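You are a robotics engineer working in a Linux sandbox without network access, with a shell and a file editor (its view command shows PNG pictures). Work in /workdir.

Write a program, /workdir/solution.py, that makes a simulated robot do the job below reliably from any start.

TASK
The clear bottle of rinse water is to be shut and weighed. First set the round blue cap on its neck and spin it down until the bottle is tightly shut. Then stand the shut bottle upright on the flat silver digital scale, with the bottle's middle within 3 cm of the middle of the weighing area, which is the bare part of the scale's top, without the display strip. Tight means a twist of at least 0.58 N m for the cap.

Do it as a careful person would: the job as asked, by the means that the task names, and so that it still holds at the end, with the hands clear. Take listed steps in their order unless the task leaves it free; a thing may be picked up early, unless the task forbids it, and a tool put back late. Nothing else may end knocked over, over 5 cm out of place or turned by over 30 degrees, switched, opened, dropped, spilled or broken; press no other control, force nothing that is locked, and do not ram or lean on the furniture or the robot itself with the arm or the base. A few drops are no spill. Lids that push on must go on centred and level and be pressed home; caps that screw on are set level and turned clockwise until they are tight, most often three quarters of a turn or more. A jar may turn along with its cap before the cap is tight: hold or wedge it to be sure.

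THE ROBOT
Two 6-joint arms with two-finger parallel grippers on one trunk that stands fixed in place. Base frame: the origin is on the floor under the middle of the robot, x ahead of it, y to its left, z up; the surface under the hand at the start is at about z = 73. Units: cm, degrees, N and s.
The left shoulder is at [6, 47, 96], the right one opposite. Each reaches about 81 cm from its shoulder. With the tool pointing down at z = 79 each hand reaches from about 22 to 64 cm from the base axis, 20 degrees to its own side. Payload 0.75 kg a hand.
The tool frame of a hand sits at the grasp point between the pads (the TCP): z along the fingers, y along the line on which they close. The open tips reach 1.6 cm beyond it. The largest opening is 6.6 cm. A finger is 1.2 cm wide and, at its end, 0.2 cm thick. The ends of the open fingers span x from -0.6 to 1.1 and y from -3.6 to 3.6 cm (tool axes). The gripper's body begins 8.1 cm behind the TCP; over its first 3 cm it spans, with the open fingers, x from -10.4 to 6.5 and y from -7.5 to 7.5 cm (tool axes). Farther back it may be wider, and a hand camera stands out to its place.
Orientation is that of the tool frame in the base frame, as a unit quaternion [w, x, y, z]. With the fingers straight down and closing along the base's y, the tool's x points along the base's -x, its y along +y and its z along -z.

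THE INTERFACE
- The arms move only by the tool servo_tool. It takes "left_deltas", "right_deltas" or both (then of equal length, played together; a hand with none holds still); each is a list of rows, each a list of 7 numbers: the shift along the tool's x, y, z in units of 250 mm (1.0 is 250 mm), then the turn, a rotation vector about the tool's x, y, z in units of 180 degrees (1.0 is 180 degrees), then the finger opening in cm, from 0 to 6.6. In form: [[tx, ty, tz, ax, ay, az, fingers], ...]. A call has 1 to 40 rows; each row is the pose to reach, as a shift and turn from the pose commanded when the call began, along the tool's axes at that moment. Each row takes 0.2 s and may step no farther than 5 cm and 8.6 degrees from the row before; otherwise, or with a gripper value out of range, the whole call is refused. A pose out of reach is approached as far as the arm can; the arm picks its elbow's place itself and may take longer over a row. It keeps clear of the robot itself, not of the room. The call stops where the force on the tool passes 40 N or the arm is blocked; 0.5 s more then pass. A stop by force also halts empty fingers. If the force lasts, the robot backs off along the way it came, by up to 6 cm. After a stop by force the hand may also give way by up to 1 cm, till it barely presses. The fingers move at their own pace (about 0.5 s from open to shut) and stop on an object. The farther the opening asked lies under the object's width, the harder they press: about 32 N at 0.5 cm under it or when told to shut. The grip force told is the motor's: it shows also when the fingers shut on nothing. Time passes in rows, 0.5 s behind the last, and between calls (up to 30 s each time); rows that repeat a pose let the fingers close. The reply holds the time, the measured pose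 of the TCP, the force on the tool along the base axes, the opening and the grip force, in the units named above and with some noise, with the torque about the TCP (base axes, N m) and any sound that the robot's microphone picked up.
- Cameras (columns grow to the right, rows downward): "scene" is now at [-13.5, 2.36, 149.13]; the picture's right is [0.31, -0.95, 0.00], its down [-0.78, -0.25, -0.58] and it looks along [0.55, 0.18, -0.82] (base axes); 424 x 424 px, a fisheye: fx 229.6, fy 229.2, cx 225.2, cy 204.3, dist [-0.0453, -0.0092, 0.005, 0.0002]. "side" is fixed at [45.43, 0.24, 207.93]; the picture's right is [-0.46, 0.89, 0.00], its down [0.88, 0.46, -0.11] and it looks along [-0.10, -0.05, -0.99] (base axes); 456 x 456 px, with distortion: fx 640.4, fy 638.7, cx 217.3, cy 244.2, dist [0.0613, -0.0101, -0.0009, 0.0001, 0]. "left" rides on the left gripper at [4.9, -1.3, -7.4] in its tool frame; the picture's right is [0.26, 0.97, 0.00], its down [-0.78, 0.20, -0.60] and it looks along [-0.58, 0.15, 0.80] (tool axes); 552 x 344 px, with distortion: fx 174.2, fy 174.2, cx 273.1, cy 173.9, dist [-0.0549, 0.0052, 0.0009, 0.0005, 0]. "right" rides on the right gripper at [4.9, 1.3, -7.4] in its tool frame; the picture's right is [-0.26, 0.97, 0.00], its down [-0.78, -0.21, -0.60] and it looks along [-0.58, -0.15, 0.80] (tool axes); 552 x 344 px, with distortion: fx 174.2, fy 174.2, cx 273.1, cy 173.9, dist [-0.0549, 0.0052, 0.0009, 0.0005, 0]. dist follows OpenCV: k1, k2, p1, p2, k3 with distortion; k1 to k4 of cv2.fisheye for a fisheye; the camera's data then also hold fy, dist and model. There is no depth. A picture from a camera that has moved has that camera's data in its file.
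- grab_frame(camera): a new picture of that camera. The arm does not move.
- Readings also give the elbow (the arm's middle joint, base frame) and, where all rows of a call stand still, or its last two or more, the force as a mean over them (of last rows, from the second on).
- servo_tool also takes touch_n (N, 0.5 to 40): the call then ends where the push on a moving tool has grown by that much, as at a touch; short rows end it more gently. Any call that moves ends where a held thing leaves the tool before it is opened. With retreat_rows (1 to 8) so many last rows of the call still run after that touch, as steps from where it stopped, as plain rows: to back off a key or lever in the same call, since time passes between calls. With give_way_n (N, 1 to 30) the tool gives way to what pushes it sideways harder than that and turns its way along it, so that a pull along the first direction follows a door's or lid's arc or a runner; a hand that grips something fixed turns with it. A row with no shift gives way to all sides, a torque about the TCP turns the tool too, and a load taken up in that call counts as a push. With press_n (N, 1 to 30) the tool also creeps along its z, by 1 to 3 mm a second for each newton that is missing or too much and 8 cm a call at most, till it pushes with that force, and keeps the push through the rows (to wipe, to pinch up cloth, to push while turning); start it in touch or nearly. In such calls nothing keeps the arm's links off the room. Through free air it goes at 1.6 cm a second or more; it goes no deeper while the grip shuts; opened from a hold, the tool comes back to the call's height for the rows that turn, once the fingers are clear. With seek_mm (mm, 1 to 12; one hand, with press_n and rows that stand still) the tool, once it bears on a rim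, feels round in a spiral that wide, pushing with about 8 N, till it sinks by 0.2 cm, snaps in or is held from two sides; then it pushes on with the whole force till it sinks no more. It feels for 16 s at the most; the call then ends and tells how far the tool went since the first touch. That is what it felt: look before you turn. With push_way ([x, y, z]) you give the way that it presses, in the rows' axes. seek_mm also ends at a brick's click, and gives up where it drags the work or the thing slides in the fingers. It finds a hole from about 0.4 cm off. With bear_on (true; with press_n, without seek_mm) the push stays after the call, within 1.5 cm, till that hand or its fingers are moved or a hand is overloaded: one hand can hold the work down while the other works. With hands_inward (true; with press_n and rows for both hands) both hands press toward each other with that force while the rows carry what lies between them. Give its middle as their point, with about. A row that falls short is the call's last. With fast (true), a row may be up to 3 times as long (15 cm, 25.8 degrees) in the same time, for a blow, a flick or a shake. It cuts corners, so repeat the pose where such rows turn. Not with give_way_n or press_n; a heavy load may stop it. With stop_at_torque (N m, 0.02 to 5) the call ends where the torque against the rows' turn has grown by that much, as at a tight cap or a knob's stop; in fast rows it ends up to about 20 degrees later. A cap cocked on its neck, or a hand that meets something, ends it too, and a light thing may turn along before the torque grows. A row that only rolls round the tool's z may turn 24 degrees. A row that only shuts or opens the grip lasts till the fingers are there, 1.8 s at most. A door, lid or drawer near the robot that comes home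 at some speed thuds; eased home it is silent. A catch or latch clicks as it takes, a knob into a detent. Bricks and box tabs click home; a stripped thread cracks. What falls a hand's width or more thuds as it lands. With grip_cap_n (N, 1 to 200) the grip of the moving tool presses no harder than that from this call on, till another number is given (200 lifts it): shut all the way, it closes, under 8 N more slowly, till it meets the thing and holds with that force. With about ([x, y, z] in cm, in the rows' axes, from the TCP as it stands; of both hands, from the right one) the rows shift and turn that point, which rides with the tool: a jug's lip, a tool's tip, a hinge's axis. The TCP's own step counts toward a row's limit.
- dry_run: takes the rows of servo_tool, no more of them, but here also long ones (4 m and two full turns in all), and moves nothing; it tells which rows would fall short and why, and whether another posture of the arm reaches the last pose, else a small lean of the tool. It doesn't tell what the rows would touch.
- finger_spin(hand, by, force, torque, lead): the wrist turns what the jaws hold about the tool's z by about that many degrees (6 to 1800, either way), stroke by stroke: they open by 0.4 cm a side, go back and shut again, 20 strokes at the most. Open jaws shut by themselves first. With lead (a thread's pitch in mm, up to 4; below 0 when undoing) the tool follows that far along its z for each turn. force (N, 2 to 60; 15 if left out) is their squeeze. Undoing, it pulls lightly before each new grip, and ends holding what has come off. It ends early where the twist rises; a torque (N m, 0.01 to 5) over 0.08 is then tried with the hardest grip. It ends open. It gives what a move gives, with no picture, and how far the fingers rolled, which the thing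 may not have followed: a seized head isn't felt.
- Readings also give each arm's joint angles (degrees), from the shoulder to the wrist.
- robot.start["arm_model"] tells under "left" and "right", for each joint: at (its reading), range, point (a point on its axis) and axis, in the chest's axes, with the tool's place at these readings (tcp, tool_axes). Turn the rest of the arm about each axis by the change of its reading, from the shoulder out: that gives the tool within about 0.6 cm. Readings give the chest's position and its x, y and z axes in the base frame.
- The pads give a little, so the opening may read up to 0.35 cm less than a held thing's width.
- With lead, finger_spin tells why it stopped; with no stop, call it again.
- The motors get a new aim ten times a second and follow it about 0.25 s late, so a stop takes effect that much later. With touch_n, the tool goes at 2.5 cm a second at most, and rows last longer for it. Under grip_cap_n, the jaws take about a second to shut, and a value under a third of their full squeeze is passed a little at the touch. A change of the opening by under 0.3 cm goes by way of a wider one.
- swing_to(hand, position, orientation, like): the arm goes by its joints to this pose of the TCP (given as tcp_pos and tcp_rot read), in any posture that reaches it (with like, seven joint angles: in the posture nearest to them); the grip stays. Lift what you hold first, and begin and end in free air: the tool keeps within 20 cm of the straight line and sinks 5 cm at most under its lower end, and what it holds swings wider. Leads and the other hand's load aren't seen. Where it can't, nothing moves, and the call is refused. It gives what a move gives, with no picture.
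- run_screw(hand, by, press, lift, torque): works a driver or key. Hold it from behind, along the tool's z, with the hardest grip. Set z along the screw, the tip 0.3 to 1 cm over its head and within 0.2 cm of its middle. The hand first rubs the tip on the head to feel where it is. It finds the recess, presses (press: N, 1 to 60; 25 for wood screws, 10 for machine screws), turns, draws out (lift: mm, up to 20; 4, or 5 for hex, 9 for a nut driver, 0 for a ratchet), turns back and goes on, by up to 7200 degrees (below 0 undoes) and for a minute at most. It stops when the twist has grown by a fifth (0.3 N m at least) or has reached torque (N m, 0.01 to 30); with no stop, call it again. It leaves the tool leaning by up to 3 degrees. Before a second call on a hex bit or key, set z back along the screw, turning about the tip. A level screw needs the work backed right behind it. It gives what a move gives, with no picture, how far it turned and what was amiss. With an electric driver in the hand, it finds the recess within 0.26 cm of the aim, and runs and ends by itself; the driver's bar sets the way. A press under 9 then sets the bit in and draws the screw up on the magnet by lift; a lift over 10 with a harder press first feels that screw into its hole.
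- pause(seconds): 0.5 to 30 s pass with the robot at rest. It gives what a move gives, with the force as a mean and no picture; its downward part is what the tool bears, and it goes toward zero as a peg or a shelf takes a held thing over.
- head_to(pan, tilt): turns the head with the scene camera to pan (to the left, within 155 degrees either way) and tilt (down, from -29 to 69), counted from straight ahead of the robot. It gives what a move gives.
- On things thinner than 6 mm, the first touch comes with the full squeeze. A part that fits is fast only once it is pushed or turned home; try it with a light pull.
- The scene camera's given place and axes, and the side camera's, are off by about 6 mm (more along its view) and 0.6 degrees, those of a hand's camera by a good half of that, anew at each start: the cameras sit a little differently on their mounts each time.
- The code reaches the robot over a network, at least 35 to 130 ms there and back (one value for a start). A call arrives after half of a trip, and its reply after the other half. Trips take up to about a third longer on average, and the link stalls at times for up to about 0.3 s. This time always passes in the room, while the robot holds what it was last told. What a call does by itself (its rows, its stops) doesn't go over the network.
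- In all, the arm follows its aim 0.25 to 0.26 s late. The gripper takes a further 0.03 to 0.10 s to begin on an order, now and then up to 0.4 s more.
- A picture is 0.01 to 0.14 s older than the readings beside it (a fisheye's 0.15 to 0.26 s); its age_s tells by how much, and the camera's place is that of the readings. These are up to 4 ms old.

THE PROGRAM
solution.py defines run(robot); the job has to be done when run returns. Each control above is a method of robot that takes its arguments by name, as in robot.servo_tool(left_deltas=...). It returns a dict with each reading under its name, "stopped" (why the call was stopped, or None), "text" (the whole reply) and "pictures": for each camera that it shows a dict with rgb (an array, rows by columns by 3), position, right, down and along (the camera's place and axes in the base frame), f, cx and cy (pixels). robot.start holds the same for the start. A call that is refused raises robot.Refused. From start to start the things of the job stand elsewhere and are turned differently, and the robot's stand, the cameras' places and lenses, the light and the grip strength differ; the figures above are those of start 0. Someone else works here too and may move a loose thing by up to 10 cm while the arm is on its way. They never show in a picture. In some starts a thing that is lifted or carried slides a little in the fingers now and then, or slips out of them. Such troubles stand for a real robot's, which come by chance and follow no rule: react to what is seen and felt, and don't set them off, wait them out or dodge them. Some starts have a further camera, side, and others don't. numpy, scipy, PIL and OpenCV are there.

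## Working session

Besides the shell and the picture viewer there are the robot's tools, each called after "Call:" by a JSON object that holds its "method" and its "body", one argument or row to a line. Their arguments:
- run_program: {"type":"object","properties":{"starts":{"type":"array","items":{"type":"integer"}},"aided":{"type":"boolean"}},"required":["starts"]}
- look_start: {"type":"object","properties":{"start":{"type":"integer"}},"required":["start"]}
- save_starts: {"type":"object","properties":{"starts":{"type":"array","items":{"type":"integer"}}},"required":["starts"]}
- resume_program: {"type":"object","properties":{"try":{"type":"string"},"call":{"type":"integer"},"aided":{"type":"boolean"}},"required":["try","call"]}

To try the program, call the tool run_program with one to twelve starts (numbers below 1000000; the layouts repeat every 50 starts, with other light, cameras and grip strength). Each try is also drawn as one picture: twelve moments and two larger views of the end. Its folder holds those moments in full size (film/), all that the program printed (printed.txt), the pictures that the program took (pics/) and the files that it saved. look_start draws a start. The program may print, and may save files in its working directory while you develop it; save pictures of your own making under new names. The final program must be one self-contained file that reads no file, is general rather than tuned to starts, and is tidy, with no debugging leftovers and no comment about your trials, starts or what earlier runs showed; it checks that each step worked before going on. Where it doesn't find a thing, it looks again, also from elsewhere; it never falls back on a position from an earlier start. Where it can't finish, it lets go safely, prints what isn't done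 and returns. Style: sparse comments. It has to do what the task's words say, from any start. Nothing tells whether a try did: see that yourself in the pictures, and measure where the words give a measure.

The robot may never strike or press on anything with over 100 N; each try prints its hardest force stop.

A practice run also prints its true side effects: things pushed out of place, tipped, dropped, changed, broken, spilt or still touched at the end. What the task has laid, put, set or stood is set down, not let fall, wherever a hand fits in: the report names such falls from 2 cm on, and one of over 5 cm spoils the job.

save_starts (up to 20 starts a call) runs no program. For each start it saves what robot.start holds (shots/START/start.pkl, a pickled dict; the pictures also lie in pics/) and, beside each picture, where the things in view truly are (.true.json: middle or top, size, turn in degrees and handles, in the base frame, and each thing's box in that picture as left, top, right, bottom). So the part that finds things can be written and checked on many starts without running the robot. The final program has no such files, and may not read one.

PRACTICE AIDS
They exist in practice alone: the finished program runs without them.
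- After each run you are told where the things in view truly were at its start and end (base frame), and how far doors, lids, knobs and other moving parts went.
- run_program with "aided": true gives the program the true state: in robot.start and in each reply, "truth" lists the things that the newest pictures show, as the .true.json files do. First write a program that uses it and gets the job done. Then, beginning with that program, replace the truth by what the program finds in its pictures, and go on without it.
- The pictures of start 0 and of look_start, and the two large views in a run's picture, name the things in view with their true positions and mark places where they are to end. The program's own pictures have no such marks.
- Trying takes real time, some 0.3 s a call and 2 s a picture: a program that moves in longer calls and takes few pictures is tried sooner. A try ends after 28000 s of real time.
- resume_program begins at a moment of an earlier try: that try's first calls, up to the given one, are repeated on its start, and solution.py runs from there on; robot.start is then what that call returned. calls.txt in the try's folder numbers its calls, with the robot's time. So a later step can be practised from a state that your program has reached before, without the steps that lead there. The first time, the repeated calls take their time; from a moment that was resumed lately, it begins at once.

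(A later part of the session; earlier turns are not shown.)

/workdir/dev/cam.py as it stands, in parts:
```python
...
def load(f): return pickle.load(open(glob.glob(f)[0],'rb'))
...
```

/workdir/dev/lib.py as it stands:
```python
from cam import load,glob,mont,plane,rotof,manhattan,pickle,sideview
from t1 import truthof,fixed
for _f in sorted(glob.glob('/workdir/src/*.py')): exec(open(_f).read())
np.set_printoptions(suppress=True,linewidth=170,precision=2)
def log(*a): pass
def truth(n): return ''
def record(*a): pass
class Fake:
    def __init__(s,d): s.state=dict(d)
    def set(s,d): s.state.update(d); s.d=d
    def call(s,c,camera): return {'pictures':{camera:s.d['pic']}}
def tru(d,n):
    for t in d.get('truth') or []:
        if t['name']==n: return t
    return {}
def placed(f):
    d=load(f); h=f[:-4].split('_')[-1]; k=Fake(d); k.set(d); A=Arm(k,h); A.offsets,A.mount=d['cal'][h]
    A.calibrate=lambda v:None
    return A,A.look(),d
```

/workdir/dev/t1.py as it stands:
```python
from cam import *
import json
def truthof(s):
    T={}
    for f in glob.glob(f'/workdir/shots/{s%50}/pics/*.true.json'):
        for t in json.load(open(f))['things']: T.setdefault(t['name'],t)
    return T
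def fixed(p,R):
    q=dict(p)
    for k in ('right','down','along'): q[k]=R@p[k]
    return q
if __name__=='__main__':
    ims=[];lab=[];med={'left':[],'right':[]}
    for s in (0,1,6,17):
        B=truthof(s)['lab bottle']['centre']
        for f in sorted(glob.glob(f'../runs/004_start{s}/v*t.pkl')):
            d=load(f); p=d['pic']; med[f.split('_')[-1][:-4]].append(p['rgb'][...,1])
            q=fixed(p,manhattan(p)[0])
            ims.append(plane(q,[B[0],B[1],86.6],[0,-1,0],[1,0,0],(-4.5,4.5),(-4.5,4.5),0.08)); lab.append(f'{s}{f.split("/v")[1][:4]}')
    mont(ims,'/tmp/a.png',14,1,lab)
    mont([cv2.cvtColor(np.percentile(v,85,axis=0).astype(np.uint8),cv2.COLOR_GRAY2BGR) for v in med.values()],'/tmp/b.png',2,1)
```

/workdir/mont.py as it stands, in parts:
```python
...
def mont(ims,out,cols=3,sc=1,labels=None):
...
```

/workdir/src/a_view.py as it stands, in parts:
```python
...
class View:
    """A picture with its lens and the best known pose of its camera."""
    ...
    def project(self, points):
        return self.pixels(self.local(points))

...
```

```bash
cd /workdir && grep -B1 -h "^scale" runs/017_start30/log.txt | sed 's/  */ /g; s/ T\[.*//' | grep -v '^--' | paste - - | head -12; cat runs/01[567]*/log.txt | grep "^scale \[" | sed 's/.*\] \(0\.[0-9]*\) .*/\1/' | sort | uniq -c | awk '{printf "%s:%s ",$2,$1}'; cd dev; cat > t16.py <<'EOF'
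from lib import *
import sys
ims=[]
for f in sorted(glob.glob('/workdir/runs/017_start30/v*scene.pkl'))[:6]:
    d=load(f); v=View(d['pic']); o=np.maximum(v.project([42,-33,74]).astype(int)-60,0)
    ims.append(cv2.resize(v.rgb[o[1]:o[1]+120,o[0]:o[0]+120,::-1].astype(np.uint8),None,fx=3.5,fy=3.5,interpolation=cv2.INTER_CUBIC))
mont(ims,'/tmp/m.png',3)
EOF
python3 t16.py
```

```text
#6 pic scene	scale [ 38.8 -35.89 74.8 ] 0.62
#34 pic scene	scale None 0.62
#36 pic scene	scale [ 39.4 -35.92 74.8 ] 0.68
#118 pic scene	scale [ 59.83 -42.87 74.8 ] 0.63
#134 pic scene	scale [ 74.84 -47.21 74.8 ] 0.7
#153 pic scene	scale [ 64.5 -46.94 74.8 ] 0.63
#180 pic scene	scale [ 61.79 -48.15 74.8 ] 0.66
#184 pic scene	scale [ 61.44 -48.27 74.8 ] 0.62
#191 pic scene	scale [ 63.47 -47.17 74.8 ] 0.69
#204 pic scene	scale None 0.62
#206 pic scene	scale [ 38.99 -35.81 74.8 ] 0.73
#213 pic scene	scale None 0.62
0.62:2 0.63:3 0.65:1 0.66:2 0.68:1 0.69:2 0.7:4 0.72:1 0.73:1 0.74:1 0.75:1 0.76:3 0.77:1 0.78:2 0.8:1 0.81:2 0.82:1 0.83:1 0.84:4 0.85:2 0.86:4 0.87:3 0.88:1 0.89:2 0.9:7 0.91:1 0.92:6 0.93:5 0.94:6 0.95:4 0.96:7 0.97:2 0.98:3 0.99:3 
```

View /tmp/m.png

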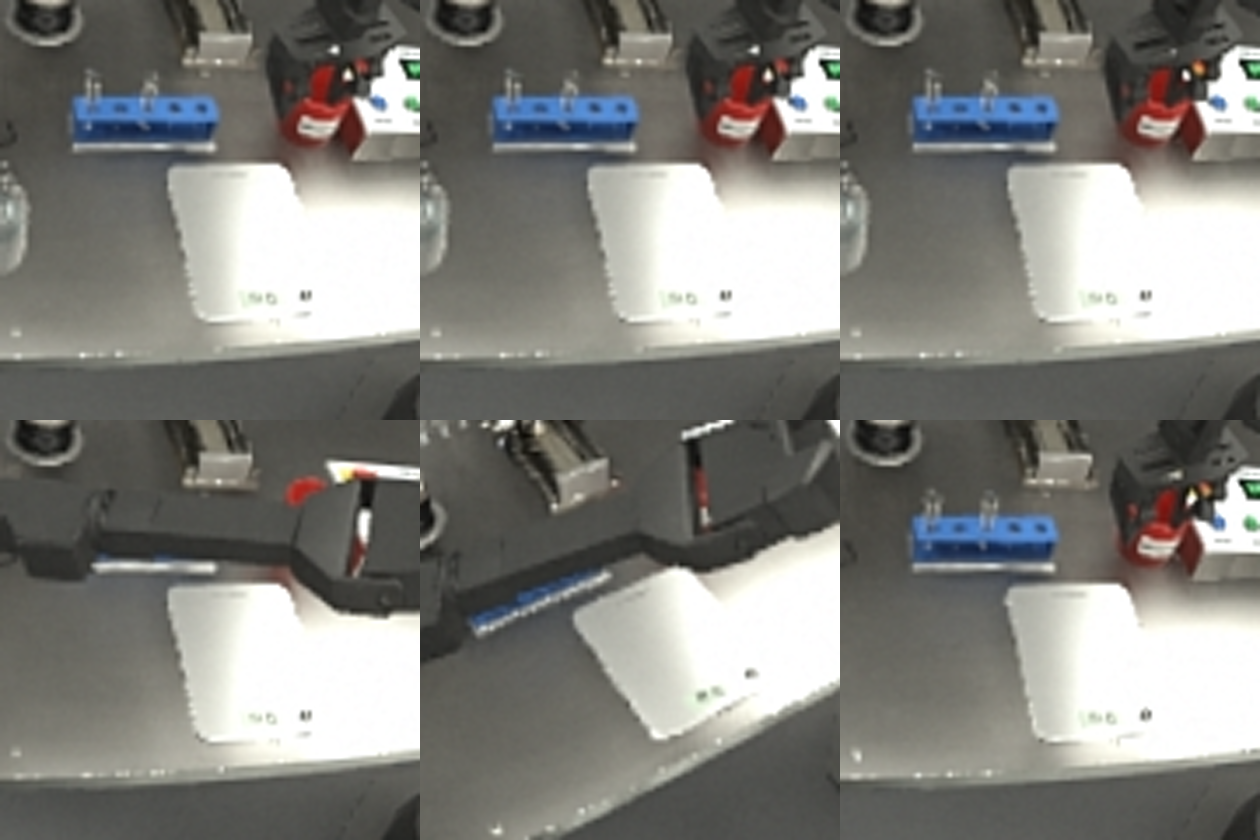

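```bash
cd /workdir; ls; wc -l src/*.py dev/hooks.py; cat src/a_view.py src/b_find.py
```

```text
__pycache__
build.sh
dev
ed.py
lg.sh
mont.py
pics
rep.py
runs
shots
solution.py
src
src_013
start0
summ.py
  141 src/a_view.py
  213 src/b_find.py
  334 src/c_arm.py
  434 src/d_task.py
   22 dev/hooks.py
 1144 total
"""Screws the blue cap onto the rinse bottle, then stands the bottle on the scale."""
from collections import namedtuple
from contextlib import suppress

import cv2
import numpy as np
from scipy.ndimage import gaussian_filter, map_coordinates
from scipy.optimize import least_squares
from scipy.spatial.transform import Rotation

BENCH = 73.0
CAP_RADIUS, CAP_HEIGHT = 2.28, 2.6
BOTTLE_RADIUS, BOTTLE_HEIGHT, RIM_RADIUS = 3.5, 13.6, 1.7
SCALE_HALF, SCALE_HEIGHT, PAN_OFFSET = np.array([11.0, 8.5]), 1.8, 1.8
RIM = BENCH + BOTTLE_HEIGHT
OPEN = 6.6
HEAD_PANS = (0, -30, 30)
# Twists as the wrist reads them: its friction adds to what the cap gets.
TWIST_AIMED, TWIST_NEEDED = 0.92, 0.78
PAD = np.array([0.3, 0.0, 0.6])
BOTTLE_WEIGHT = 3.5
JOINT_STIFFNESS = 2.4
JOINT_LAG = np.array([[-0.14, -2.15, -0.85, -0.2, -0.25, -0.2], [0.14, -0.1, 0.2, 0.2, 0.25, 0.2]])
UP = np.array([0.0, 0.0, 1.0])
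# The inner and the outer straight edge of a finger, in tool axes, y counted from its pad.
FINGER_EDGES = np.array([[[-0.12, 0.0, 1.0], [-1.76, 0.45, -3.5]], [[1.02, 0.5, 1.0], [1.68, 1.61, -2.0]]])


class Failed(Exception):
    pass


def unit(v):
    v = np.asarray(v, float)
    return v / (np.linalg.norm(v, axis=-1, keepdims=True) + 1e-12)


def turn(rotvec):
    return Rotation.from_rotvec(rotvec, degrees=True).as_matrix()


def rotvec(matrix):
    return Rotation.from_matrix(matrix).as_rotvec(degrees=True)


def angle_about(axis, a, b):
    return np.degrees(np.arctan2(axis @ np.cross(a, b), a @ b - (a @ axis) * (b @ axis)))


def at_height(point, z):
    return np.array([point[0], point[1], z], float)


def gap(a, b):
    return float(np.hypot(a[0] - b[0], a[1] - b[1]))


def circle(count):
    angle = np.arange(count) * 2 * np.pi / count
    return np.column_stack([np.cos(angle), np.sin(angle), np.zeros(count)])


def sample(image, uv, order=1):
    return map_coordinates(image, [uv[..., 1], uv[..., 0]], order=order, mode="nearest")


class View:
    """A picture with its lens and the best known pose of its camera."""

    def __init__(self, picture):
        self.rgb = np.asarray(picture["rgb"], np.float32)
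        self.grey = self.rgb.mean(2)
        self.pos = np.array(picture["position"], float)
        axes = np.column_stack([picture[k] for k in ("right", "down", "along")])
        self.rot = Rotation.from_matrix(axes).as_matrix()
        self.focal = np.array([picture["f"], picture.get("fy", picture["f"])], float)
        self.centre = np.array([picture["cx"], picture["cy"]], float)
        self.fisheye = picture.get("model") == "fisheye"
        self.dist = np.array(picture.get("dist", np.zeros(5)), float)
        self.free = np.zeros(self.grey.shape, np.uint8)
        self.free[2:-2, 2:-2] = 1

    def pixels(self, q):
        k = self.dist
        if self.fisheye:
            r = np.hypot(q[..., 0], q[..., 1]) + 1e-9
            t = np.arctan2(r, q[..., 2])
            s = t * np.polyval([*k[3::-1], 1], t * t) / r
            x, y = q[..., 0] * s, q[..., 1] * s
        else:
            z = np.maximum(q[..., 2], np.hypot(q[..., 0], q[..., 1]) / 4 + 1e-9)
            a, b = q[..., 0] / z, q[..., 1] / z
            r2 = a * a + b * b
            s = 1 + r2 * (k[0] + r2 * (k[1] + r2 * k[4]))
            x = a * s + 2 * k[2] * a * b + k[3] * (r2 + 2 * a * a)
            y = b * s + k[2] * (r2 + 2 * b * b) + 2 * k[3] * a * b
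        return np.stack([x, y], -1) * self.focal + self.centre

    def local(self, points):
        return (np.asarray(points, float) - self.pos) @ self.rot

    def project(self, points):
        return self.pixels(self.local(points))

    def rays(self, uv):
        q = ((np.asarray(uv, float) - self.centre) / self.focal).reshape(-1, 1, 2)
        undo = cv2.fisheye.undistortPoints if self.fisheye else cv2.undistortPoints
        q = undo(q, np.eye(3), self.dist).reshape(-1, 2)
        return unit(np.column_stack([q, np.ones(len(q))]))

    def on_level(self, uv, z):
        way = self.rays(uv) @ self.rot.T
        return self.pos + way * (z - self.pos[2]) / np.minimum(way[:, 2:], -1e-3)

    def shows(self, uv):
        return sample(self.free, uv, 0) > 0


class Patch:
    """A level square of spots as a view shows it, with a margin for looking beside each spot."""

    def __init__(self, view, centre, half, margin, step):
        self.view, self.step = view, step
        self.pad, self.size = int(margin / step) + 1, 2 * int(half / step) + 1
        axis = (np.arange(self.size + 2 * self.pad) - self.size // 2 - self.pad) * step
        grid = centre + np.stack(np.meshgrid(axis, axis, [0], indexing="ij"), -1)[:, :, 0]
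        self.uv = view.project(grid)
        self.shown = view.shows(self.uv)
        self.spots = self.beside(grid, np.zeros(2))

    def flatten(self, image):
        return sample(image, self.uv)

    def beside(self, flat, offset):
        i, j = np.round(offset[:2] / self.step).astype(int) + self.pad
        return flat[i:i + self.size, j:j + self.size]

    def peak(self, score):
        return self.spots.reshape(-1, 3)[score.argmax()]


def cap_blue(view):
    """How strongly each pixel has the cap's blue, whatever the light's cast."""
    lit = view.rgb[(view.grey > 50) & (view.grey < 220)]
    cast = np.median(lit / lit.mean(1, keepdims=True), axis=0)
    r, g, b = np.moveaxis(np.minimum(view.rgb / cast, 245 / cast.max()), 2, 0)
    return b - (r + g) / 2, b


def cap_outline(view, centre, rot):
    """Points of the cap's silhouette, in its own axes, with their pixels and outward normals."""
    ring = circle(72) * CAP_RADIUS
    points = np.vstack([ring + UP * CAP_HEIGHT / 2, ring - UP * CAP_HEIGHT / 2])
    uv = view.project(centre + points @ rot.T)
    hull = cv2.convexHull(uv.astype(np.float32), returnPoints=False)[:, 0]
    along = unit(np.roll(uv[hull], -1, 0) - np.roll(uv[hull], 1, 0))
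    normal = along[:, ::-1] * [1, -1]
    normal *= np.sign(np.sum(normal * (uv[hull] - uv.mean(0))))
    return points[hull], uv[hull], normal


def cap_crease(view, centre, rot):
    """Points where a held cap's top meets its wall, with the pixels they show at and the way across."""
    ring = circle(120)
    points = ring[ring[:, 0] > 0.8] * CAP_RADIUS - UP * CAP_HEIGHT / 2
    uv = view.project(centre + points @ rot.T)
    wall = view.project(centre + (points + UP * CAP_HEIGHT) @ rot.T) - uv
    steps = np.arange(-10, min(10, np.linalg.norm(wall, axis=1).mean() - 5), 0.1)
    shade = sample(view.rgb[..., 2], uv[:, None] + steps[:, None] * unit(wall)[:, None]).mean(0)
    return points, uv + steps[gaussian_filter(shade, 8, order=1).argmin()] * unit(wall), unit(wall)


def fit_cap(view, centre, rot=np.eye(3), held=False):
    """Fits the cap's outline; gives its middle, a held cap's tilt between the pads and the share that agrees."""
    blue = cap_blue(view)[0]
    fit, share = np.array([*centre, 0.0]), 0.0

    def axes(x):
        return rot @ turn([0, x[3] * held, 0])

    for part in (0.45, 0.3, 0.15, 0.06, 0.05, 0.05):
        points, uv, normal = cap_outline(view, fit[:3], axes(fit))
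        size = np.linalg.norm(uv - uv.mean(0), axis=1).mean()
        steps = np.linspace(-1, 1, 41) * max(part * size, 2.5)
        line = uv[:, None] + steps[:, None] * normal[:, None]
        inner, outer = (sample(blue, line + side * normal[:, None]) for side in (-1.5, 1.5))
        drop = np.maximum(inner - outer - 0.5 * np.maximum(outer, 0), 0)
        near = np.abs(steps - steps[drop.argmax(1)][:, None]) < 2.5
        weight = np.maximum(inner - outer, 0) ** 2 * near + 1e-9
        edge = uv + normal * ((weight * steps).sum(1) / weight.sum(1))[:, None]
        good = drop.max(1) > 8
        if good.sum() < 20:
            return fit[:3], 0.0, 0.0
        parts = [(points[good], edge[good], normal[good])]
        if held and part < 0.2:
            parts.append(cap_crease(view, fit[:3], axes(fit)))
        points, edge, normal = map(np.vstack, zip(*parts))

        def miss(x):
            off = np.sum((view.project(x[:3] + points @ axes(x).T) - edge) * normal, 1)
            return np.append(off, x[3] * part ** 2 * 10)

        fit = least_squares(miss, fit, loss="cauchy", f_scale=max(0.4, part * size / 6), x_scale=[1, 1, 1, 30]).x
        share = np.sum(np.abs(miss(fit)[:good.sum()]) < 0.7 + 0.02 * size) / len(good)
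    return fit[:3], fit[3], share


def find_cap(view, near, within):
    """The cap's middle, at about the height of the given place, or None."""
    blue, level = cap_blue(view)
    mask = (gaussian_filter(blue, 0.7) > np.maximum(14, 0.27 * level)).astype(np.uint8)
    _, _, stats, middles = cv2.connectedComponentsWithStats(mask)
    best, best_share = None, 0.6
    for area, uv in zip(stats[1:, cv2.CC_STAT_AREA], middles[1:]):
        guess = view.on_level(uv, near[2])[0]
        if area < 30 or gap(guess, near) > within:
            continue
        outline = cap_outline(view, guess, np.eye(3))[1]
        if not 0.45 < area / max(cv2.contourArea(outline.astype(np.float32)), 1) < 1.9:
            continue
        centre, _, share = fit_cap(view, guess)
        ratio = np.linalg.norm(centre - view.pos) / np.linalg.norm(guess - view.pos)
        if share > best_share and 0.8 < ratio < 1.25:
            best, best_share = centre, share
    return best


def ring_scores(patch):
    """How much each spot looks like the middle of the rim's dark ring."""
    flat = np.log(patch.flatten(patch.view.grey) + 15)
    score = 0
    for way in circle(40):
        inner, ring, outer = (patch.beside(flat, way * (RIM_RADIUS + d)) for d in (-0.32, 0, 0.32))
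        depth = np.clip(np.minimum(inner, outer) - ring, 0, 0.5)
        score += np.sqrt(depth * 2) * patch.beside(patch.shown, way * RIM_RADIUS) / 40
    return score


def fit_rim(view, centre):
    """Fits the rim's ring; gives its middle and the share of it that agrees."""
    ways = circle(72)
    share = 0.0
    for reach in (0.3, 0.2, 0.15):
        steps = np.linspace(-reach, reach, 25)
        inner, ring, outer = (
            sample(view.grey, view.project(centre + ways[:, None] * (RIM_RADIUS + steps + d)[:, None]))
            for d in (-0.25, 0, 0.25))
        depth = np.maximum(np.minimum(inner, outer) - ring, 0)
        weight = depth ** 2 + 1e-9
        seen = view.project(centre + ways * (RIM_RADIUS + (weight * steps).sum(1) / weight.sum(1))[:, None])
        uv = view.project(centre + ways * RIM_RADIUS)
        normal = unit(np.roll(uv, -1, 0) - np.roll(uv, 1, 0))[:, ::-1] * [1, -1]
        good = (depth.max(1) > 5) & view.shows(seen)
        if good.sum() < 20:
            return centre, 0.0

        def miss(c):
            return np.sum((view.project(c + ways * RIM_RADIUS) - seen) * normal, 1)[good]

        centre = least_squares(miss, centre, loss="cauchy", f_scale=0.3).x
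        share = np.sum(np.abs(miss(centre)) < 0.6) / len(ways)
    return centre, share


def find_rim(view, near, within, least=0.3):
    """The middle of the open bottle's rim, or None."""
    best, best_score = None, least
    drop = view.pos[2] - BENCH - BOTTLE_HEIGHT
    for z in view.pos[2] - drop * np.linspace(0.88, 1.12, 7):
        patch = Patch(view, at_height(near, z), within, RIM_RADIUS + 0.5, 0.1)
        score = ring_scores(patch)
        if score.max() > best_score:
            best, best_score = patch.peak(score), score.max()
    if best is None:
        return None
    centre, share = fit_rim(view, best)
    view.dbg = (best_score, share)  # DEV
    return centre if share > 0.45 else None


def bottle_guesses(view, count=4):
    """Likely places of the bottle in a far view: a shape of its size, paler than the bench around it."""
    spots = np.stack(np.meshgrid(np.arange(20, 65, 0.5), np.arange(-45, 35, 0.5), [BENCH], indexing="ij"), -1)[:, :, 0]
    away = unit((spots - view.pos) * [1, 1, 0])
    across = np.cross(UP, away)
    pale = np.log(gaussian_filter(view.rgb.min(2), 0.7) + 10)

    def paleness(side, ahead, z):
        return sample(pale, view.project(spots + across * side + away * ahead + UP * z))

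    def contrast(places):
        return np.mean([np.clip(paleness(2.6 * s, 2.6 * a, z) - paleness(4.4 * s, 4.4 * a, z), -0.1, 0.3)
                        for s, a, z in places], 0)

    borders = [contrast([(side, 0, z) for z in (0, 2, 4, 6, 8, 9.5)]) for side in (-1, 1)]
    borders.append(contrast([(np.sin(t), -np.cos(t), 0) for t in np.linspace(-0.9, 0.9, 5)]))
    score = np.min(borders, 0) + np.mean(borders, 0)
    guesses = []
    while len(guesses) < count and score.max() > 0.1:
        guesses.append(spots.reshape(-1, 3)[score.argmax()] + UP * BOTTLE_HEIGHT)
        score[np.linalg.norm((spots - guesses[-1])[..., :2], axis=2) < 7] = 0
    return guesses


def bench_edge(view):
    """How far ahead the bench begins: the farthest line that runs across the whole view."""
    ahead = np.arange(14, 46, 0.25)
    grid = np.stack(np.meshgrid(ahead, np.arange(-30, 40, 0.5), [BENCH], indexing="ij"), -1)[:, :, 0]
    flat = np.log(sample(view.grey, view.project(grid)) + 10)
    strength = np.median(np.abs(gaussian_filter(flat, (1, 4), order=(1, 0))), 1)
    return ahead[strength >= 0.4 * strength.max()][-1]


class Scale:
    """Where the scale stands; its own x runs from the display strip to the far edge."""

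    def __init__(self, centre, yaw):
        self.centre, self.rot = centre, turn(UP * yaw)
        self.pan = centre + self.rot[:, 0] * PAN_OFFSET

    def distance(self, points):
        beyond = np.abs((points - self.centre) @ self.rot)[..., :2] - SCALE_HALF
        return np.linalg.norm(np.maximum(beyond, 0), axis=-1)


def find_scale(view, near, within):
    """The scale by its outline, its green display and its dark button, or None."""
    patch = Patch(view, at_height(near, BENCH + SCALE_HEIGHT), within, 15, 0.4)
    r, g, b = (np.log(gaussian_filter(patch.flatten(view.rgb[..., c]), 0.8) + 10) for c in range(3))
    green, slope = g - (r + b) / 2, np.gradient(g)
    best, best_score = None, 0.62
    for yaw in range(-180, 180, 4):
        rot = turn(UP * yaw)

        def mean_at(image, places):
            return sum(patch.beside(image, rot[:2, :2] @ place) for place in places) / len(places)

        ends, sides = (np.minimum(np.abs(slope[0] * rot[0, k] + slope[1] * rot[1, k]) / 0.06, 1) * patch.shown
                       for k in (0, 1))
        borders = [[[(s * (SCALE_HALF[0] - d), t) for s in (-1, 1) for t in range(-6, 7, 2)],
                    [(t, s * (SCALE_HALF[1] - d)) for s in (-1, 1) for t in range(-9, 10, 2)]] for d in (0, 4.5)]
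        outline, clutter = ((mean_at(ends, across) + mean_at(sides, along)) / 2 for across, along in borders)
        display = (mean_at(green, [(-8.6, t) for t in range(-2, 3)])
                   - np.maximum(mean_at(green, [(-6, t) for t in range(-2, 3)]), mean_at(green, [(-8.6, 5), (-8.6, 6)])))
        button = mean_at(g, [(-6.6, -5.5), (-8.6, -3.8), (-8.6, -7.2)]) - mean_at(g, [(-8.6, -5.9), (-8.6, -5.1)])
        strip = (np.clip(display / 0.06, 0, 1) + np.clip(button / 0.5, 0, 1)) * mean_at(patch.shown, [(-8.6, -3)])
        score = 0.7 * (outline - clutter / 2) + 0.2 * strip
        if score.max() > best_score:
            top = np.maximum(score - score.max() + 0.03, 0) * (np.linalg.norm(patch.spots - patch.peak(score), axis=2) < 2)
            best, best_score = Scale(np.tensordot(top, patch.spots) / top.sum(), yaw), score.max()
    view.dbg = best_score  # DEV
    return best
```

```bash
cd /workdir; cat src/c_arm.py
```

```text
def room_rotation(view, doubt):
    """The camera's orientation from the room's straight edges, and its weight per degree."""
    big = cv2.resize(view.grey.astype(np.uint8), None, fx=2, fy=2, interpolation=cv2.INTER_CUBIC)
    found = cv2.createLineSegmentDetector(cv2.LSD_REFINE_STD, 0.6).detect(big)[0]
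    ends = np.zeros((0, 2, 2)) if found is None else (found.reshape(-1, 2, 2) - 0.5) / 2
    length = np.linalg.norm(ends[:, 0] - ends[:, 1], axis=1)
    keep = (length > 10) & view.shows(ends.mean(1))
    if keep.sum() < 15:
        return view.rot, np.zeros((3, 3))
    a, b = view.rays(ends[keep, 0]), view.rays(ends[keep, 1])
    normals, middles, noise = unit(np.cross(a, b)), unit(a + b), np.hypot(1.2 / length[keep] ** 1.25, 0.004)
    rot, every = view.rot, np.arange(len(a))
    for slack in np.minimum(doubt, (6, 6, 6, 4, 4, 3, 2, 2, 1.5, 1, 1, 0.5, 0.5, 0, 0, 0)):
        normal = normals @ rot.T
        lever = np.sqrt(np.maximum(1 - (middles @ rot.T) ** 2, 0.02))
        axis = np.abs(normal / lever).argmin(1)
        miss = (normal / lever)[every, axis]
        spread = np.hypot(noise, np.radians(slack) / 2)
        weight = (1 / spread / (1 + (miss / spread / 2) ** 2)) ** 2
        slope = np.radians(np.cross(normal, np.eye(3)[axis]) / lever[every, axis][:, None])
        info = slope.T @ (slope * weight[:, None]) + np.eye(3) * 0.003
        rot = turn(-np.linalg.solve(info, slope.T @ (weight * miss))) @ rot
    return rot, np.linalg.cholesky(np.linalg.inv(np.linalg.inv(info) + np.eye(3) * 0.01)).T


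def finger_edges(side, opening):
    return (FINGER_EDGES + [0, opening / 2, 0]) * [1, side, 1]


def dark_edge(view, ends, inside, reach=22):
    """The ends of the straight border of a dark shape nearest the given pixel line, or None."""
    normal = unit(ends[1] - ends[0])[::-1] * [1, -1]
    normal *= -np.sign(normal @ (inside - ends[0]))
    along, across = np.linspace(0, 1, 50), np.arange(-reach, reach + 0.1, 0.5)
    uv = ends[0] + along[:, None, None] * (ends[1] - ends[0]) + across[:, None] * normal
    grey = {d: sample(view.grey, uv + d * normal) for d in (-3, -1, -0.5, 0.5, 1, 3)}
    rise = np.clip((grey[1] - grey[-1]) / (grey[3] + grey[-3] + 80), 0, 0.3) * (grey[-3] < 75)
    first, last = np.indices((len(across), len(across)))
    score = sum(row[np.round(first + (last - first) * t).astype(int)] for row, t in zip(rise, along))
    if score.max() / len(along) < 0.05:
        return None
    peaks = (score == cv2.dilate(score, np.ones((17, 17), np.uint8))) & (score > 0.75 * score.max())
    outermost = np.argmax(peaks * (1 + first + last))
    offset = np.linspace(across[first.flat[outermost]], across[last.flat[outermost]], len(along))
    for _ in range(3):
        weight = np.maximum(grey[0.5] - grey[-0.5], 0) ** 2 * (np.abs(across - offset[:, None]) < 2) + 1e-9
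        seen = (weight * across).sum(1) / weight.sum(1)
        trust = np.minimum(np.sqrt(weight.max(1)), 20) / (1 + ((seen - offset) / 0.4) ** 2)
        offset = np.polyval(np.polyfit(along, seen, 1, w=trust), along)
    return ends + offset[[0, -1], None] * normal


def tool_axes(heading, pitch):
    """Fingers pointing along a heading, so many degrees below level, and closing sideways."""
    h, p = np.radians([heading, pitch])
    z = np.array([np.cos(h) * np.cos(p), np.sin(h) * np.cos(p), -np.sin(p)])
    y = np.array([-np.sin(h), np.cos(h), 0.0])
    return np.column_stack([np.cross(y, z), y, z])


class Arm:
    """One arm, moved in true coordinates: its pictures calibrate its joints and its camera's mount."""

    def __init__(self, link, name):
        self.link, self.name = link, name
        model = link.state["arm_model"][name]
        chest, axes = np.array(link.state["chest position"]), np.array(link.state["chest axes"])
        self.real = np.linalg.norm(model["axis"], axis=1) > 0.5
        self.axes = unit(np.array(model["axis"])[self.real] @ axes)
        self.points = np.array(model["point"])[self.real] @ axes + chest
        self.home = np.array(model["at"])[self.real]
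        self.home_pos = np.array(model["tcp"]) @ axes + chest
        self.home_rot = Rotation.from_matrix((np.array(model["tool_axes"]) @ axes).T).as_matrix()
        self.shoulder = self.points[1]
        self.grip, self.took_at = OPEN, None
        self.aim = self.read_pose()
        self.offsets, self.mount = np.zeros(6), np.zeros(6)
        self.edges, self.shots, self.marks, self.current = [], [], [], {}

    def reading(self, key):
        return np.array(self.link.state[f"{self.name}_{key}"], float)

    @property
    def joints(self):
        return self.reading("joint angles")[self.real]

    @property
    def opening(self):
        return float(self.reading("opening"))

    def read_pose(self):
        return self.reading("tcp_pos"), Rotation.from_quat(np.roll(self.reading("tcp_rot"), -1)).as_matrix()

    def forward(self, joints):
        """The tool's place and axes, and each joint's axis and point."""
        rot, shift, axes, points = np.eye(3), np.zeros(3), [], []
        for step, axis, point in zip(turn(self.axes * (joints - self.home)[:, None]), self.axes, self.points):
            axes.append(rot @ axis)
            points.append(rot @ point + shift)
            shift, rot = shift + rot @ (point - step @ point), rot @ step
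        return rot @ self.home_pos + shift, rot @ self.home_rot, np.array(axes), np.array(points)

    def corrected(self, joints, pos, rot, offsets):
        read_pos, read_rot = self.forward(joints)[:2]
        true_pos, true_rot = self.forward(joints + offsets)[:2]
        return pos + true_pos - read_pos, true_rot @ read_rot.T @ rot

    def pose(self):
        return self.corrected(self.joints, *self.read_pose(), self.offsets)

    def solve(self, pos, rot):
        """True joint angles for a pose, with the elbow up and the forearm not rolled over."""
        upper, fore = np.linalg.norm(self.points[[2, 4]] - self.points[[1, 2]], axis=1)
        wrist = self.wrist(pos, rot)
        span = min(np.linalg.norm(wrist - self.shoulder), upper + fore - 0.2)
        wrist = self.shoulder + unit(wrist - self.shoulder) * span
        joints = self.home * [1, 1, 1, 0, 0, 0]
        for _ in range(15):
            _, _, axes, points = self.forward(joints)
            slope = np.radians(np.cross(axes[:3], points[4] - points[:3])).T
            joints[:3] += np.clip(np.linalg.solve(slope, wrist - points[4]), -12, 12)
        sideways, ahead = rot[:, 2] @ axes[4], rot[:, 2] @ np.cross(axes[4], axes[3])
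        joints[3] = np.degrees(np.arctan(sideways * ahead / (ahead ** 2 + 0.005)))
        for joint, column in ((4, 2), (5, 1)):
            _, now, axes, _ = self.forward(joints)
            joints[joint] = angle_about(axes[joint], now[:, column], rot[:, column])
        return joints

    def wrist(self, pos, rot):
        return pos - rot[:, 2] * np.linalg.norm(self.home_pos - self.points[4])

    def slack(self, pos, rot):
        """How much farther the arm could stretch at a pose."""
        length = np.linalg.norm(self.points[[2, 4]] - self.points[[1, 2]], axis=1).sum()
        return length - np.linalg.norm(self.wrist(pos, rot) - self.shoulder)

    def bearing(self, point):
        return float(np.degrees(np.arctan2(point[1] - self.shoulder[1], point[0] - self.shoulder[0])))

    def steepest(self, point, back=0.0, pitch=70):
        """The hand pointing at a point from the shoulder's side, as steeply as the reach allows."""
        for pitch in range(pitch, 15, -5):
            rot = tool_axes(self.bearing(point), pitch)
            if self.slack(point - rot[:, 2] * back, rot) > (6 if pitch > 40 else 2):
                return rot
        raise Failed(f"the {self.name} arm can't reach that far")

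    def carrying_pitch(self, way):
        """The pitch that keeps both the elbow and the wrist well bent all along a way."""
        def margin(pitch):
            poses = [(point, tool_axes(self.bearing(point), pitch)) for point in way]
            slacks = [self.slack(*pose) for pose in poses]
            bends = [self.solve(*pose)[4] for pose in poses]
            return min(min(slacks) / 9, (42 - max(slacks)) / 3, max(min(bends), -max(bends)) / 16, 1)

        log("margins", np.array([margin(p) for p in range(70, -1, -5)]))  # DEV
        return max(range(70, -1, -5), key=margin)

    def strain(self, joints, force):
        """How far the soft joints fall behind their aim under a force on the tool."""
        pos, _, axes, points = self.forward(joints)
        return np.sum(axes * np.cross(force, pos - points), 1) / 100 / JOINT_STIFFNESS

    def servo(self, rows, **options):
        rows = np.array(rows, float)
        reply = self.link.call("servo_tool", **{f"{self.name}_deltas": rows.tolist()}, **options)
        pos, rot = self.aim
        self.aim = pos + rot @ rows[-1, :3] * 25, rot @ turn(rows[-1, 3:6] * 180)
        if reply["stopped"]:
            for arm in self.link.arms.values():
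                arm.aim = arm.read_pose()
        elif "press_n" in options:
            self.aim = self.read_pose()
        return reply["stopped"]

    def swing(self, pos, rot):
        """Goes by the joints, where the straight way leads through a pose that the arm can't take."""
        like = np.zeros(len(self.real))
        like[self.real] = self.solve(pos, rot)
        reply = self.link.call("swing_to", hand=self.name, position=pos.tolist(), like=like.tolist(),
                               orientation=np.roll(Rotation.from_matrix(rot).as_quat(), 1).tolist())
        self.aim = self.read_pose() if reply["stopped"] else (pos, rot)
        return reply["stopped"]

    def steer(self, pos, rot, step=3.0, swing=8.0, rest=0, **options):
        """Leads the commanded pose to a new one, on an arc about the shoulder."""
        start, axes = self.aim[0] - self.shoulder, self.aim[1]
        sweep = self.bearing(pos) - self.bearing(self.aim[0])
        back = turn(-UP * sweep)
        way, spin = back @ (pos - self.shoulder) - start, rotvec(back @ rot @ axes.T)
        length = np.hypot(np.linalg.norm(way), np.radians(sweep) * max(gap(pos, self.shoulder), gap(start, UP)))
        count = int(np.clip(np.ceil(max(length / step, np.linalg.norm(spin + UP * sweep) / swing)), 1, 38 - rest))
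        pace = np.convolve(np.ones(count), np.ones(min(count, 3)))
        rows = []
        for t in np.cumsum(pace) / pace.sum():
            swung = turn(UP * sweep * t)
            shift, twist = (swung @ (start + way * t) - start) @ axes, rotvec(axes.T @ swung @ turn(spin * t) @ axes)
            rows.append([*(shift / 25), *(twist / 180), self.grip])
        return self.servo(rows + rows[-1:] * rest, **options)

    def move(self, pos, rot, tries=1, within=0.15, load=0.0, step=3.0, rest=0):
        """Goes to a true pose, aiming beyond it by what the joints' friction will hold back."""
        goal_pos, goal_rot = self.corrected(self.solve(pos, rot), pos, rot, -self.offsets)
        goal = self.solve(goal_pos, goal_rot)
        band = JOINT_LAG + self.strain(goal, -UP * load)
        done = stops = 0
        while done < tries:
            now_pos, now_rot = self.read_pose()
            way, spin = goal_pos - now_pos, rotvec(goal_rot @ now_rot.T)
            if done and np.linalg.norm(way) < within and np.linalg.norm(spin) < 1:
                break
            now = self.solve(now_pos, now_rot)
            behind = self.solve(*self.aim) - now  # DEV
            lag = np.clip(self.solve(*self.aim) - now, *band)
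            if np.abs(behind - lag).max() > 1: log("excess", behind - lag)  # DEV
            self.aim = self.corrected(now, now_pos, now_rot, lag)
            last = min(1, 4 / (np.linalg.norm(way) + 1e-9))
            travel = goal - self.solve(goal_pos - way * last, turn(-spin * last) @ goal_rot)
            lag = np.clip(lag + 4 * travel, *band)
            stopped = self.steer(*self.corrected(goal, goal_pos, goal_rot, lag), step / 2 ** stops, rest=rest)
            if not stopped and "out of reach" in self.link.state["text"]:
                stopped = self.swing(*self.aim)
            # Near full stretch, friction alone can read as a force over the limit; a slower pace lessens it.
            done, stops = done + (not stopped), stops + bool(stopped)
            if stopped and ("force" not in stopped or stops > 2):
                raise Failed(f"the {self.name} arm {stopped}")
        log("move", self.name, pos, "err", self.pose()[0] - pos, rotvec(self.pose()[1] @ rot.T), "slack", self.slack(pos, rot))  # DEV

    def ease(self, lean=0.0, roll=0.0, **options):
        """Takes the strain off the joints, but for a lean downward from the shoulder, and rolls the tool."""
        pos, rot = self.read_pose()
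        lag = JOINT_LAG.mean(0) + [0, lean, 0, 0, 0, 0]
        return self.steer(*self.corrected(self.joints, pos, rot @ turn(UP * roll), lag), **options)

    def fingers(self, opening):
        self.grip = opening
        self.servo([[0] * 6 + [opening]])

    def holds(self, width):
        return self.grip == 0 and abs(self.opening - width) < 0.35

    def camera(self, shot, offsets, mount):
        pos, rot = self.corrected(*shot["read"], offsets)
        return pos + rot @ (shot["place"] + mount[:3]), rot @ turn(mount[3:]) @ shot["axes"]

    def look(self):
        """A picture from the hand, placed by the calibration, which it also improves."""
        view = View(self.link.call("grab_frame", camera=self.name)["pictures"][self.name])
        pos, rot = self.read_pose()
        shot = {"read": (self.joints, pos, rot), "place": (view.pos - pos) @ rot, "axes": rot.T @ view.rot,
                "sightings": []}
        view.pos, view.rot = shot["place"] + self.mount[:3], turn(self.mount[3:]) @ shot["axes"]
        for side in (-1, 1):
            self.trace_finger(view, shot, finger_edges(side, self.opening))
        view.pos, view.rot = self.camera(shot, self.offsets, self.mount)
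        shot["room"] = room_rotation(view, 6 if len(self.shots) < 3 else 1.5)
        self.shots.append(shot)
        self.calibrate(view)
        return view

    def trace_finger(self, view, shot, edges):
        """Masks a finger out of a view placed in tool axes, and notes where its edges show."""
        uv = view.project(edges)
        if self.opening > OPEN - 0.1 and len(self.edges) < 12:
            for edge, (near, far) in zip(edges, uv):
                ends = dark_edge(view, np.array([near + 0.05 * (far - near), far]), uv.mean((0, 1)))
                if ends is not None:
                    self.edges.append((edge, view.rays(ends) @ shot["axes"].T))
        way = unit(uv[:, 1] - uv[:, 0])
        wedge = np.vstack([uv[:, 0] - 9 * way, (uv[:, 0] + 900 * way)[::-1]]).astype(np.int32)
        cv2.fillPoly(view.free, [wedge], 0)
        cv2.polylines(view.free, [wedge], True, 0, 7 if self.shots else 25)

    def note(self, view, name, point, z):
        """Adds a thing at a known height, seen in the newest view; gives its place."""
        if name not in self.current or gap(self.marks[self.current[name]], point) > 1.0:
            self.current[name] = len(self.marks)
            self.marks.append(at_height(point, z))
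        seen = view.local(point)
        self.shots[-1]["sightings"].append((self.current[name], seen))
        self.calibrate(view)
        place = view.on_level(view.pixels(seen), z)[0]
        log("note", self.name, name, "raw", point, "now", view.pos + view.rot @ seen, place, truth(name), self.offsets, self.mount)  # DEV
        return place

    def calibrate(self, view):
        def misses(x):
            offsets, mount, marks = x[:6], x[6:12], x[12:].reshape(-1, 2)
            out = [offsets / [1.5, 1.5, 1.5, 4, 3, 4], mount / [0.4, 0.3, 0.5, 0.25, 0.25, 0.25],
                   (self.forward(self.home + offsets)[0] - self.home_pos) / 0.5]
            twist = turn(mount[3:])
            for edge, rays in self.edges:
                out.append(rays @ twist.T @ unit(np.cross(*(edge - self.shots[0]["place"] - mount[:3]))) / 0.003)
            for shot in self.shots[-16:]:
                pos, rot = self.camera(shot, offsets, mount)
                out.append(shot["room"][1] @ rotvec(rot @ shot["room"][0].T))
                for mark, seen in shot["sightings"]:
                    expected = (at_height(marks[mark], self.marks[mark][2]) - pos) @ rot
                    far = np.linalg.norm(expected)
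                    out.append((unit(expected) - unit(seen)) * far / (0.03 + 0.003 * far))
                    out.append([(far - np.linalg.norm(seen)) / (0.04 + 0.0006 * far ** 2)])
            return np.concatenate(out)

        x = np.concatenate([self.offsets, self.mount, *(mark[:2] for mark in self.marks)])
        for _ in range(2):
            miss = misses(x)
            slope = np.column_stack([(misses(x + d) - miss) / 1e-3 for d in np.eye(len(x)) * 1e-3])
            step = np.zeros(len(x))
            for scale in (50, 10, 5, 3, 3, 3):
                weight = 1 / np.hypot(1, (miss + slope @ step) / scale)
                step = -np.linalg.lstsq(slope * weight[:, None], miss * weight, rcond=None)[0]
            x = x + step
        self.offsets, self.mount = x[:6], x[6:12]
        self.marks = [at_height(xy, mark[2]) for xy, mark in zip(x[12:].reshape(-1, 2), self.marks)]
        view.pos, view.rot = self.camera(self.shots[-1], self.offsets, self.mount)


class Link:
    """The robot and its newest readings."""

    def __init__(self, robot):
        self.robot, self.state = robot, dict(robot.start)
        self.arms = {name: Arm(self, name) for name in ("left", "right")}

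    def call(self, control, **arguments):
        try:
            reply = getattr(self.robot, control)(**arguments)
        except self.robot.Refused as refusal:
            raise Failed(f"{control} was refused: {refusal}") from refusal
        self.state.update(reply)
        record(control, arguments, reply, self)  # DEV
        return reply
```

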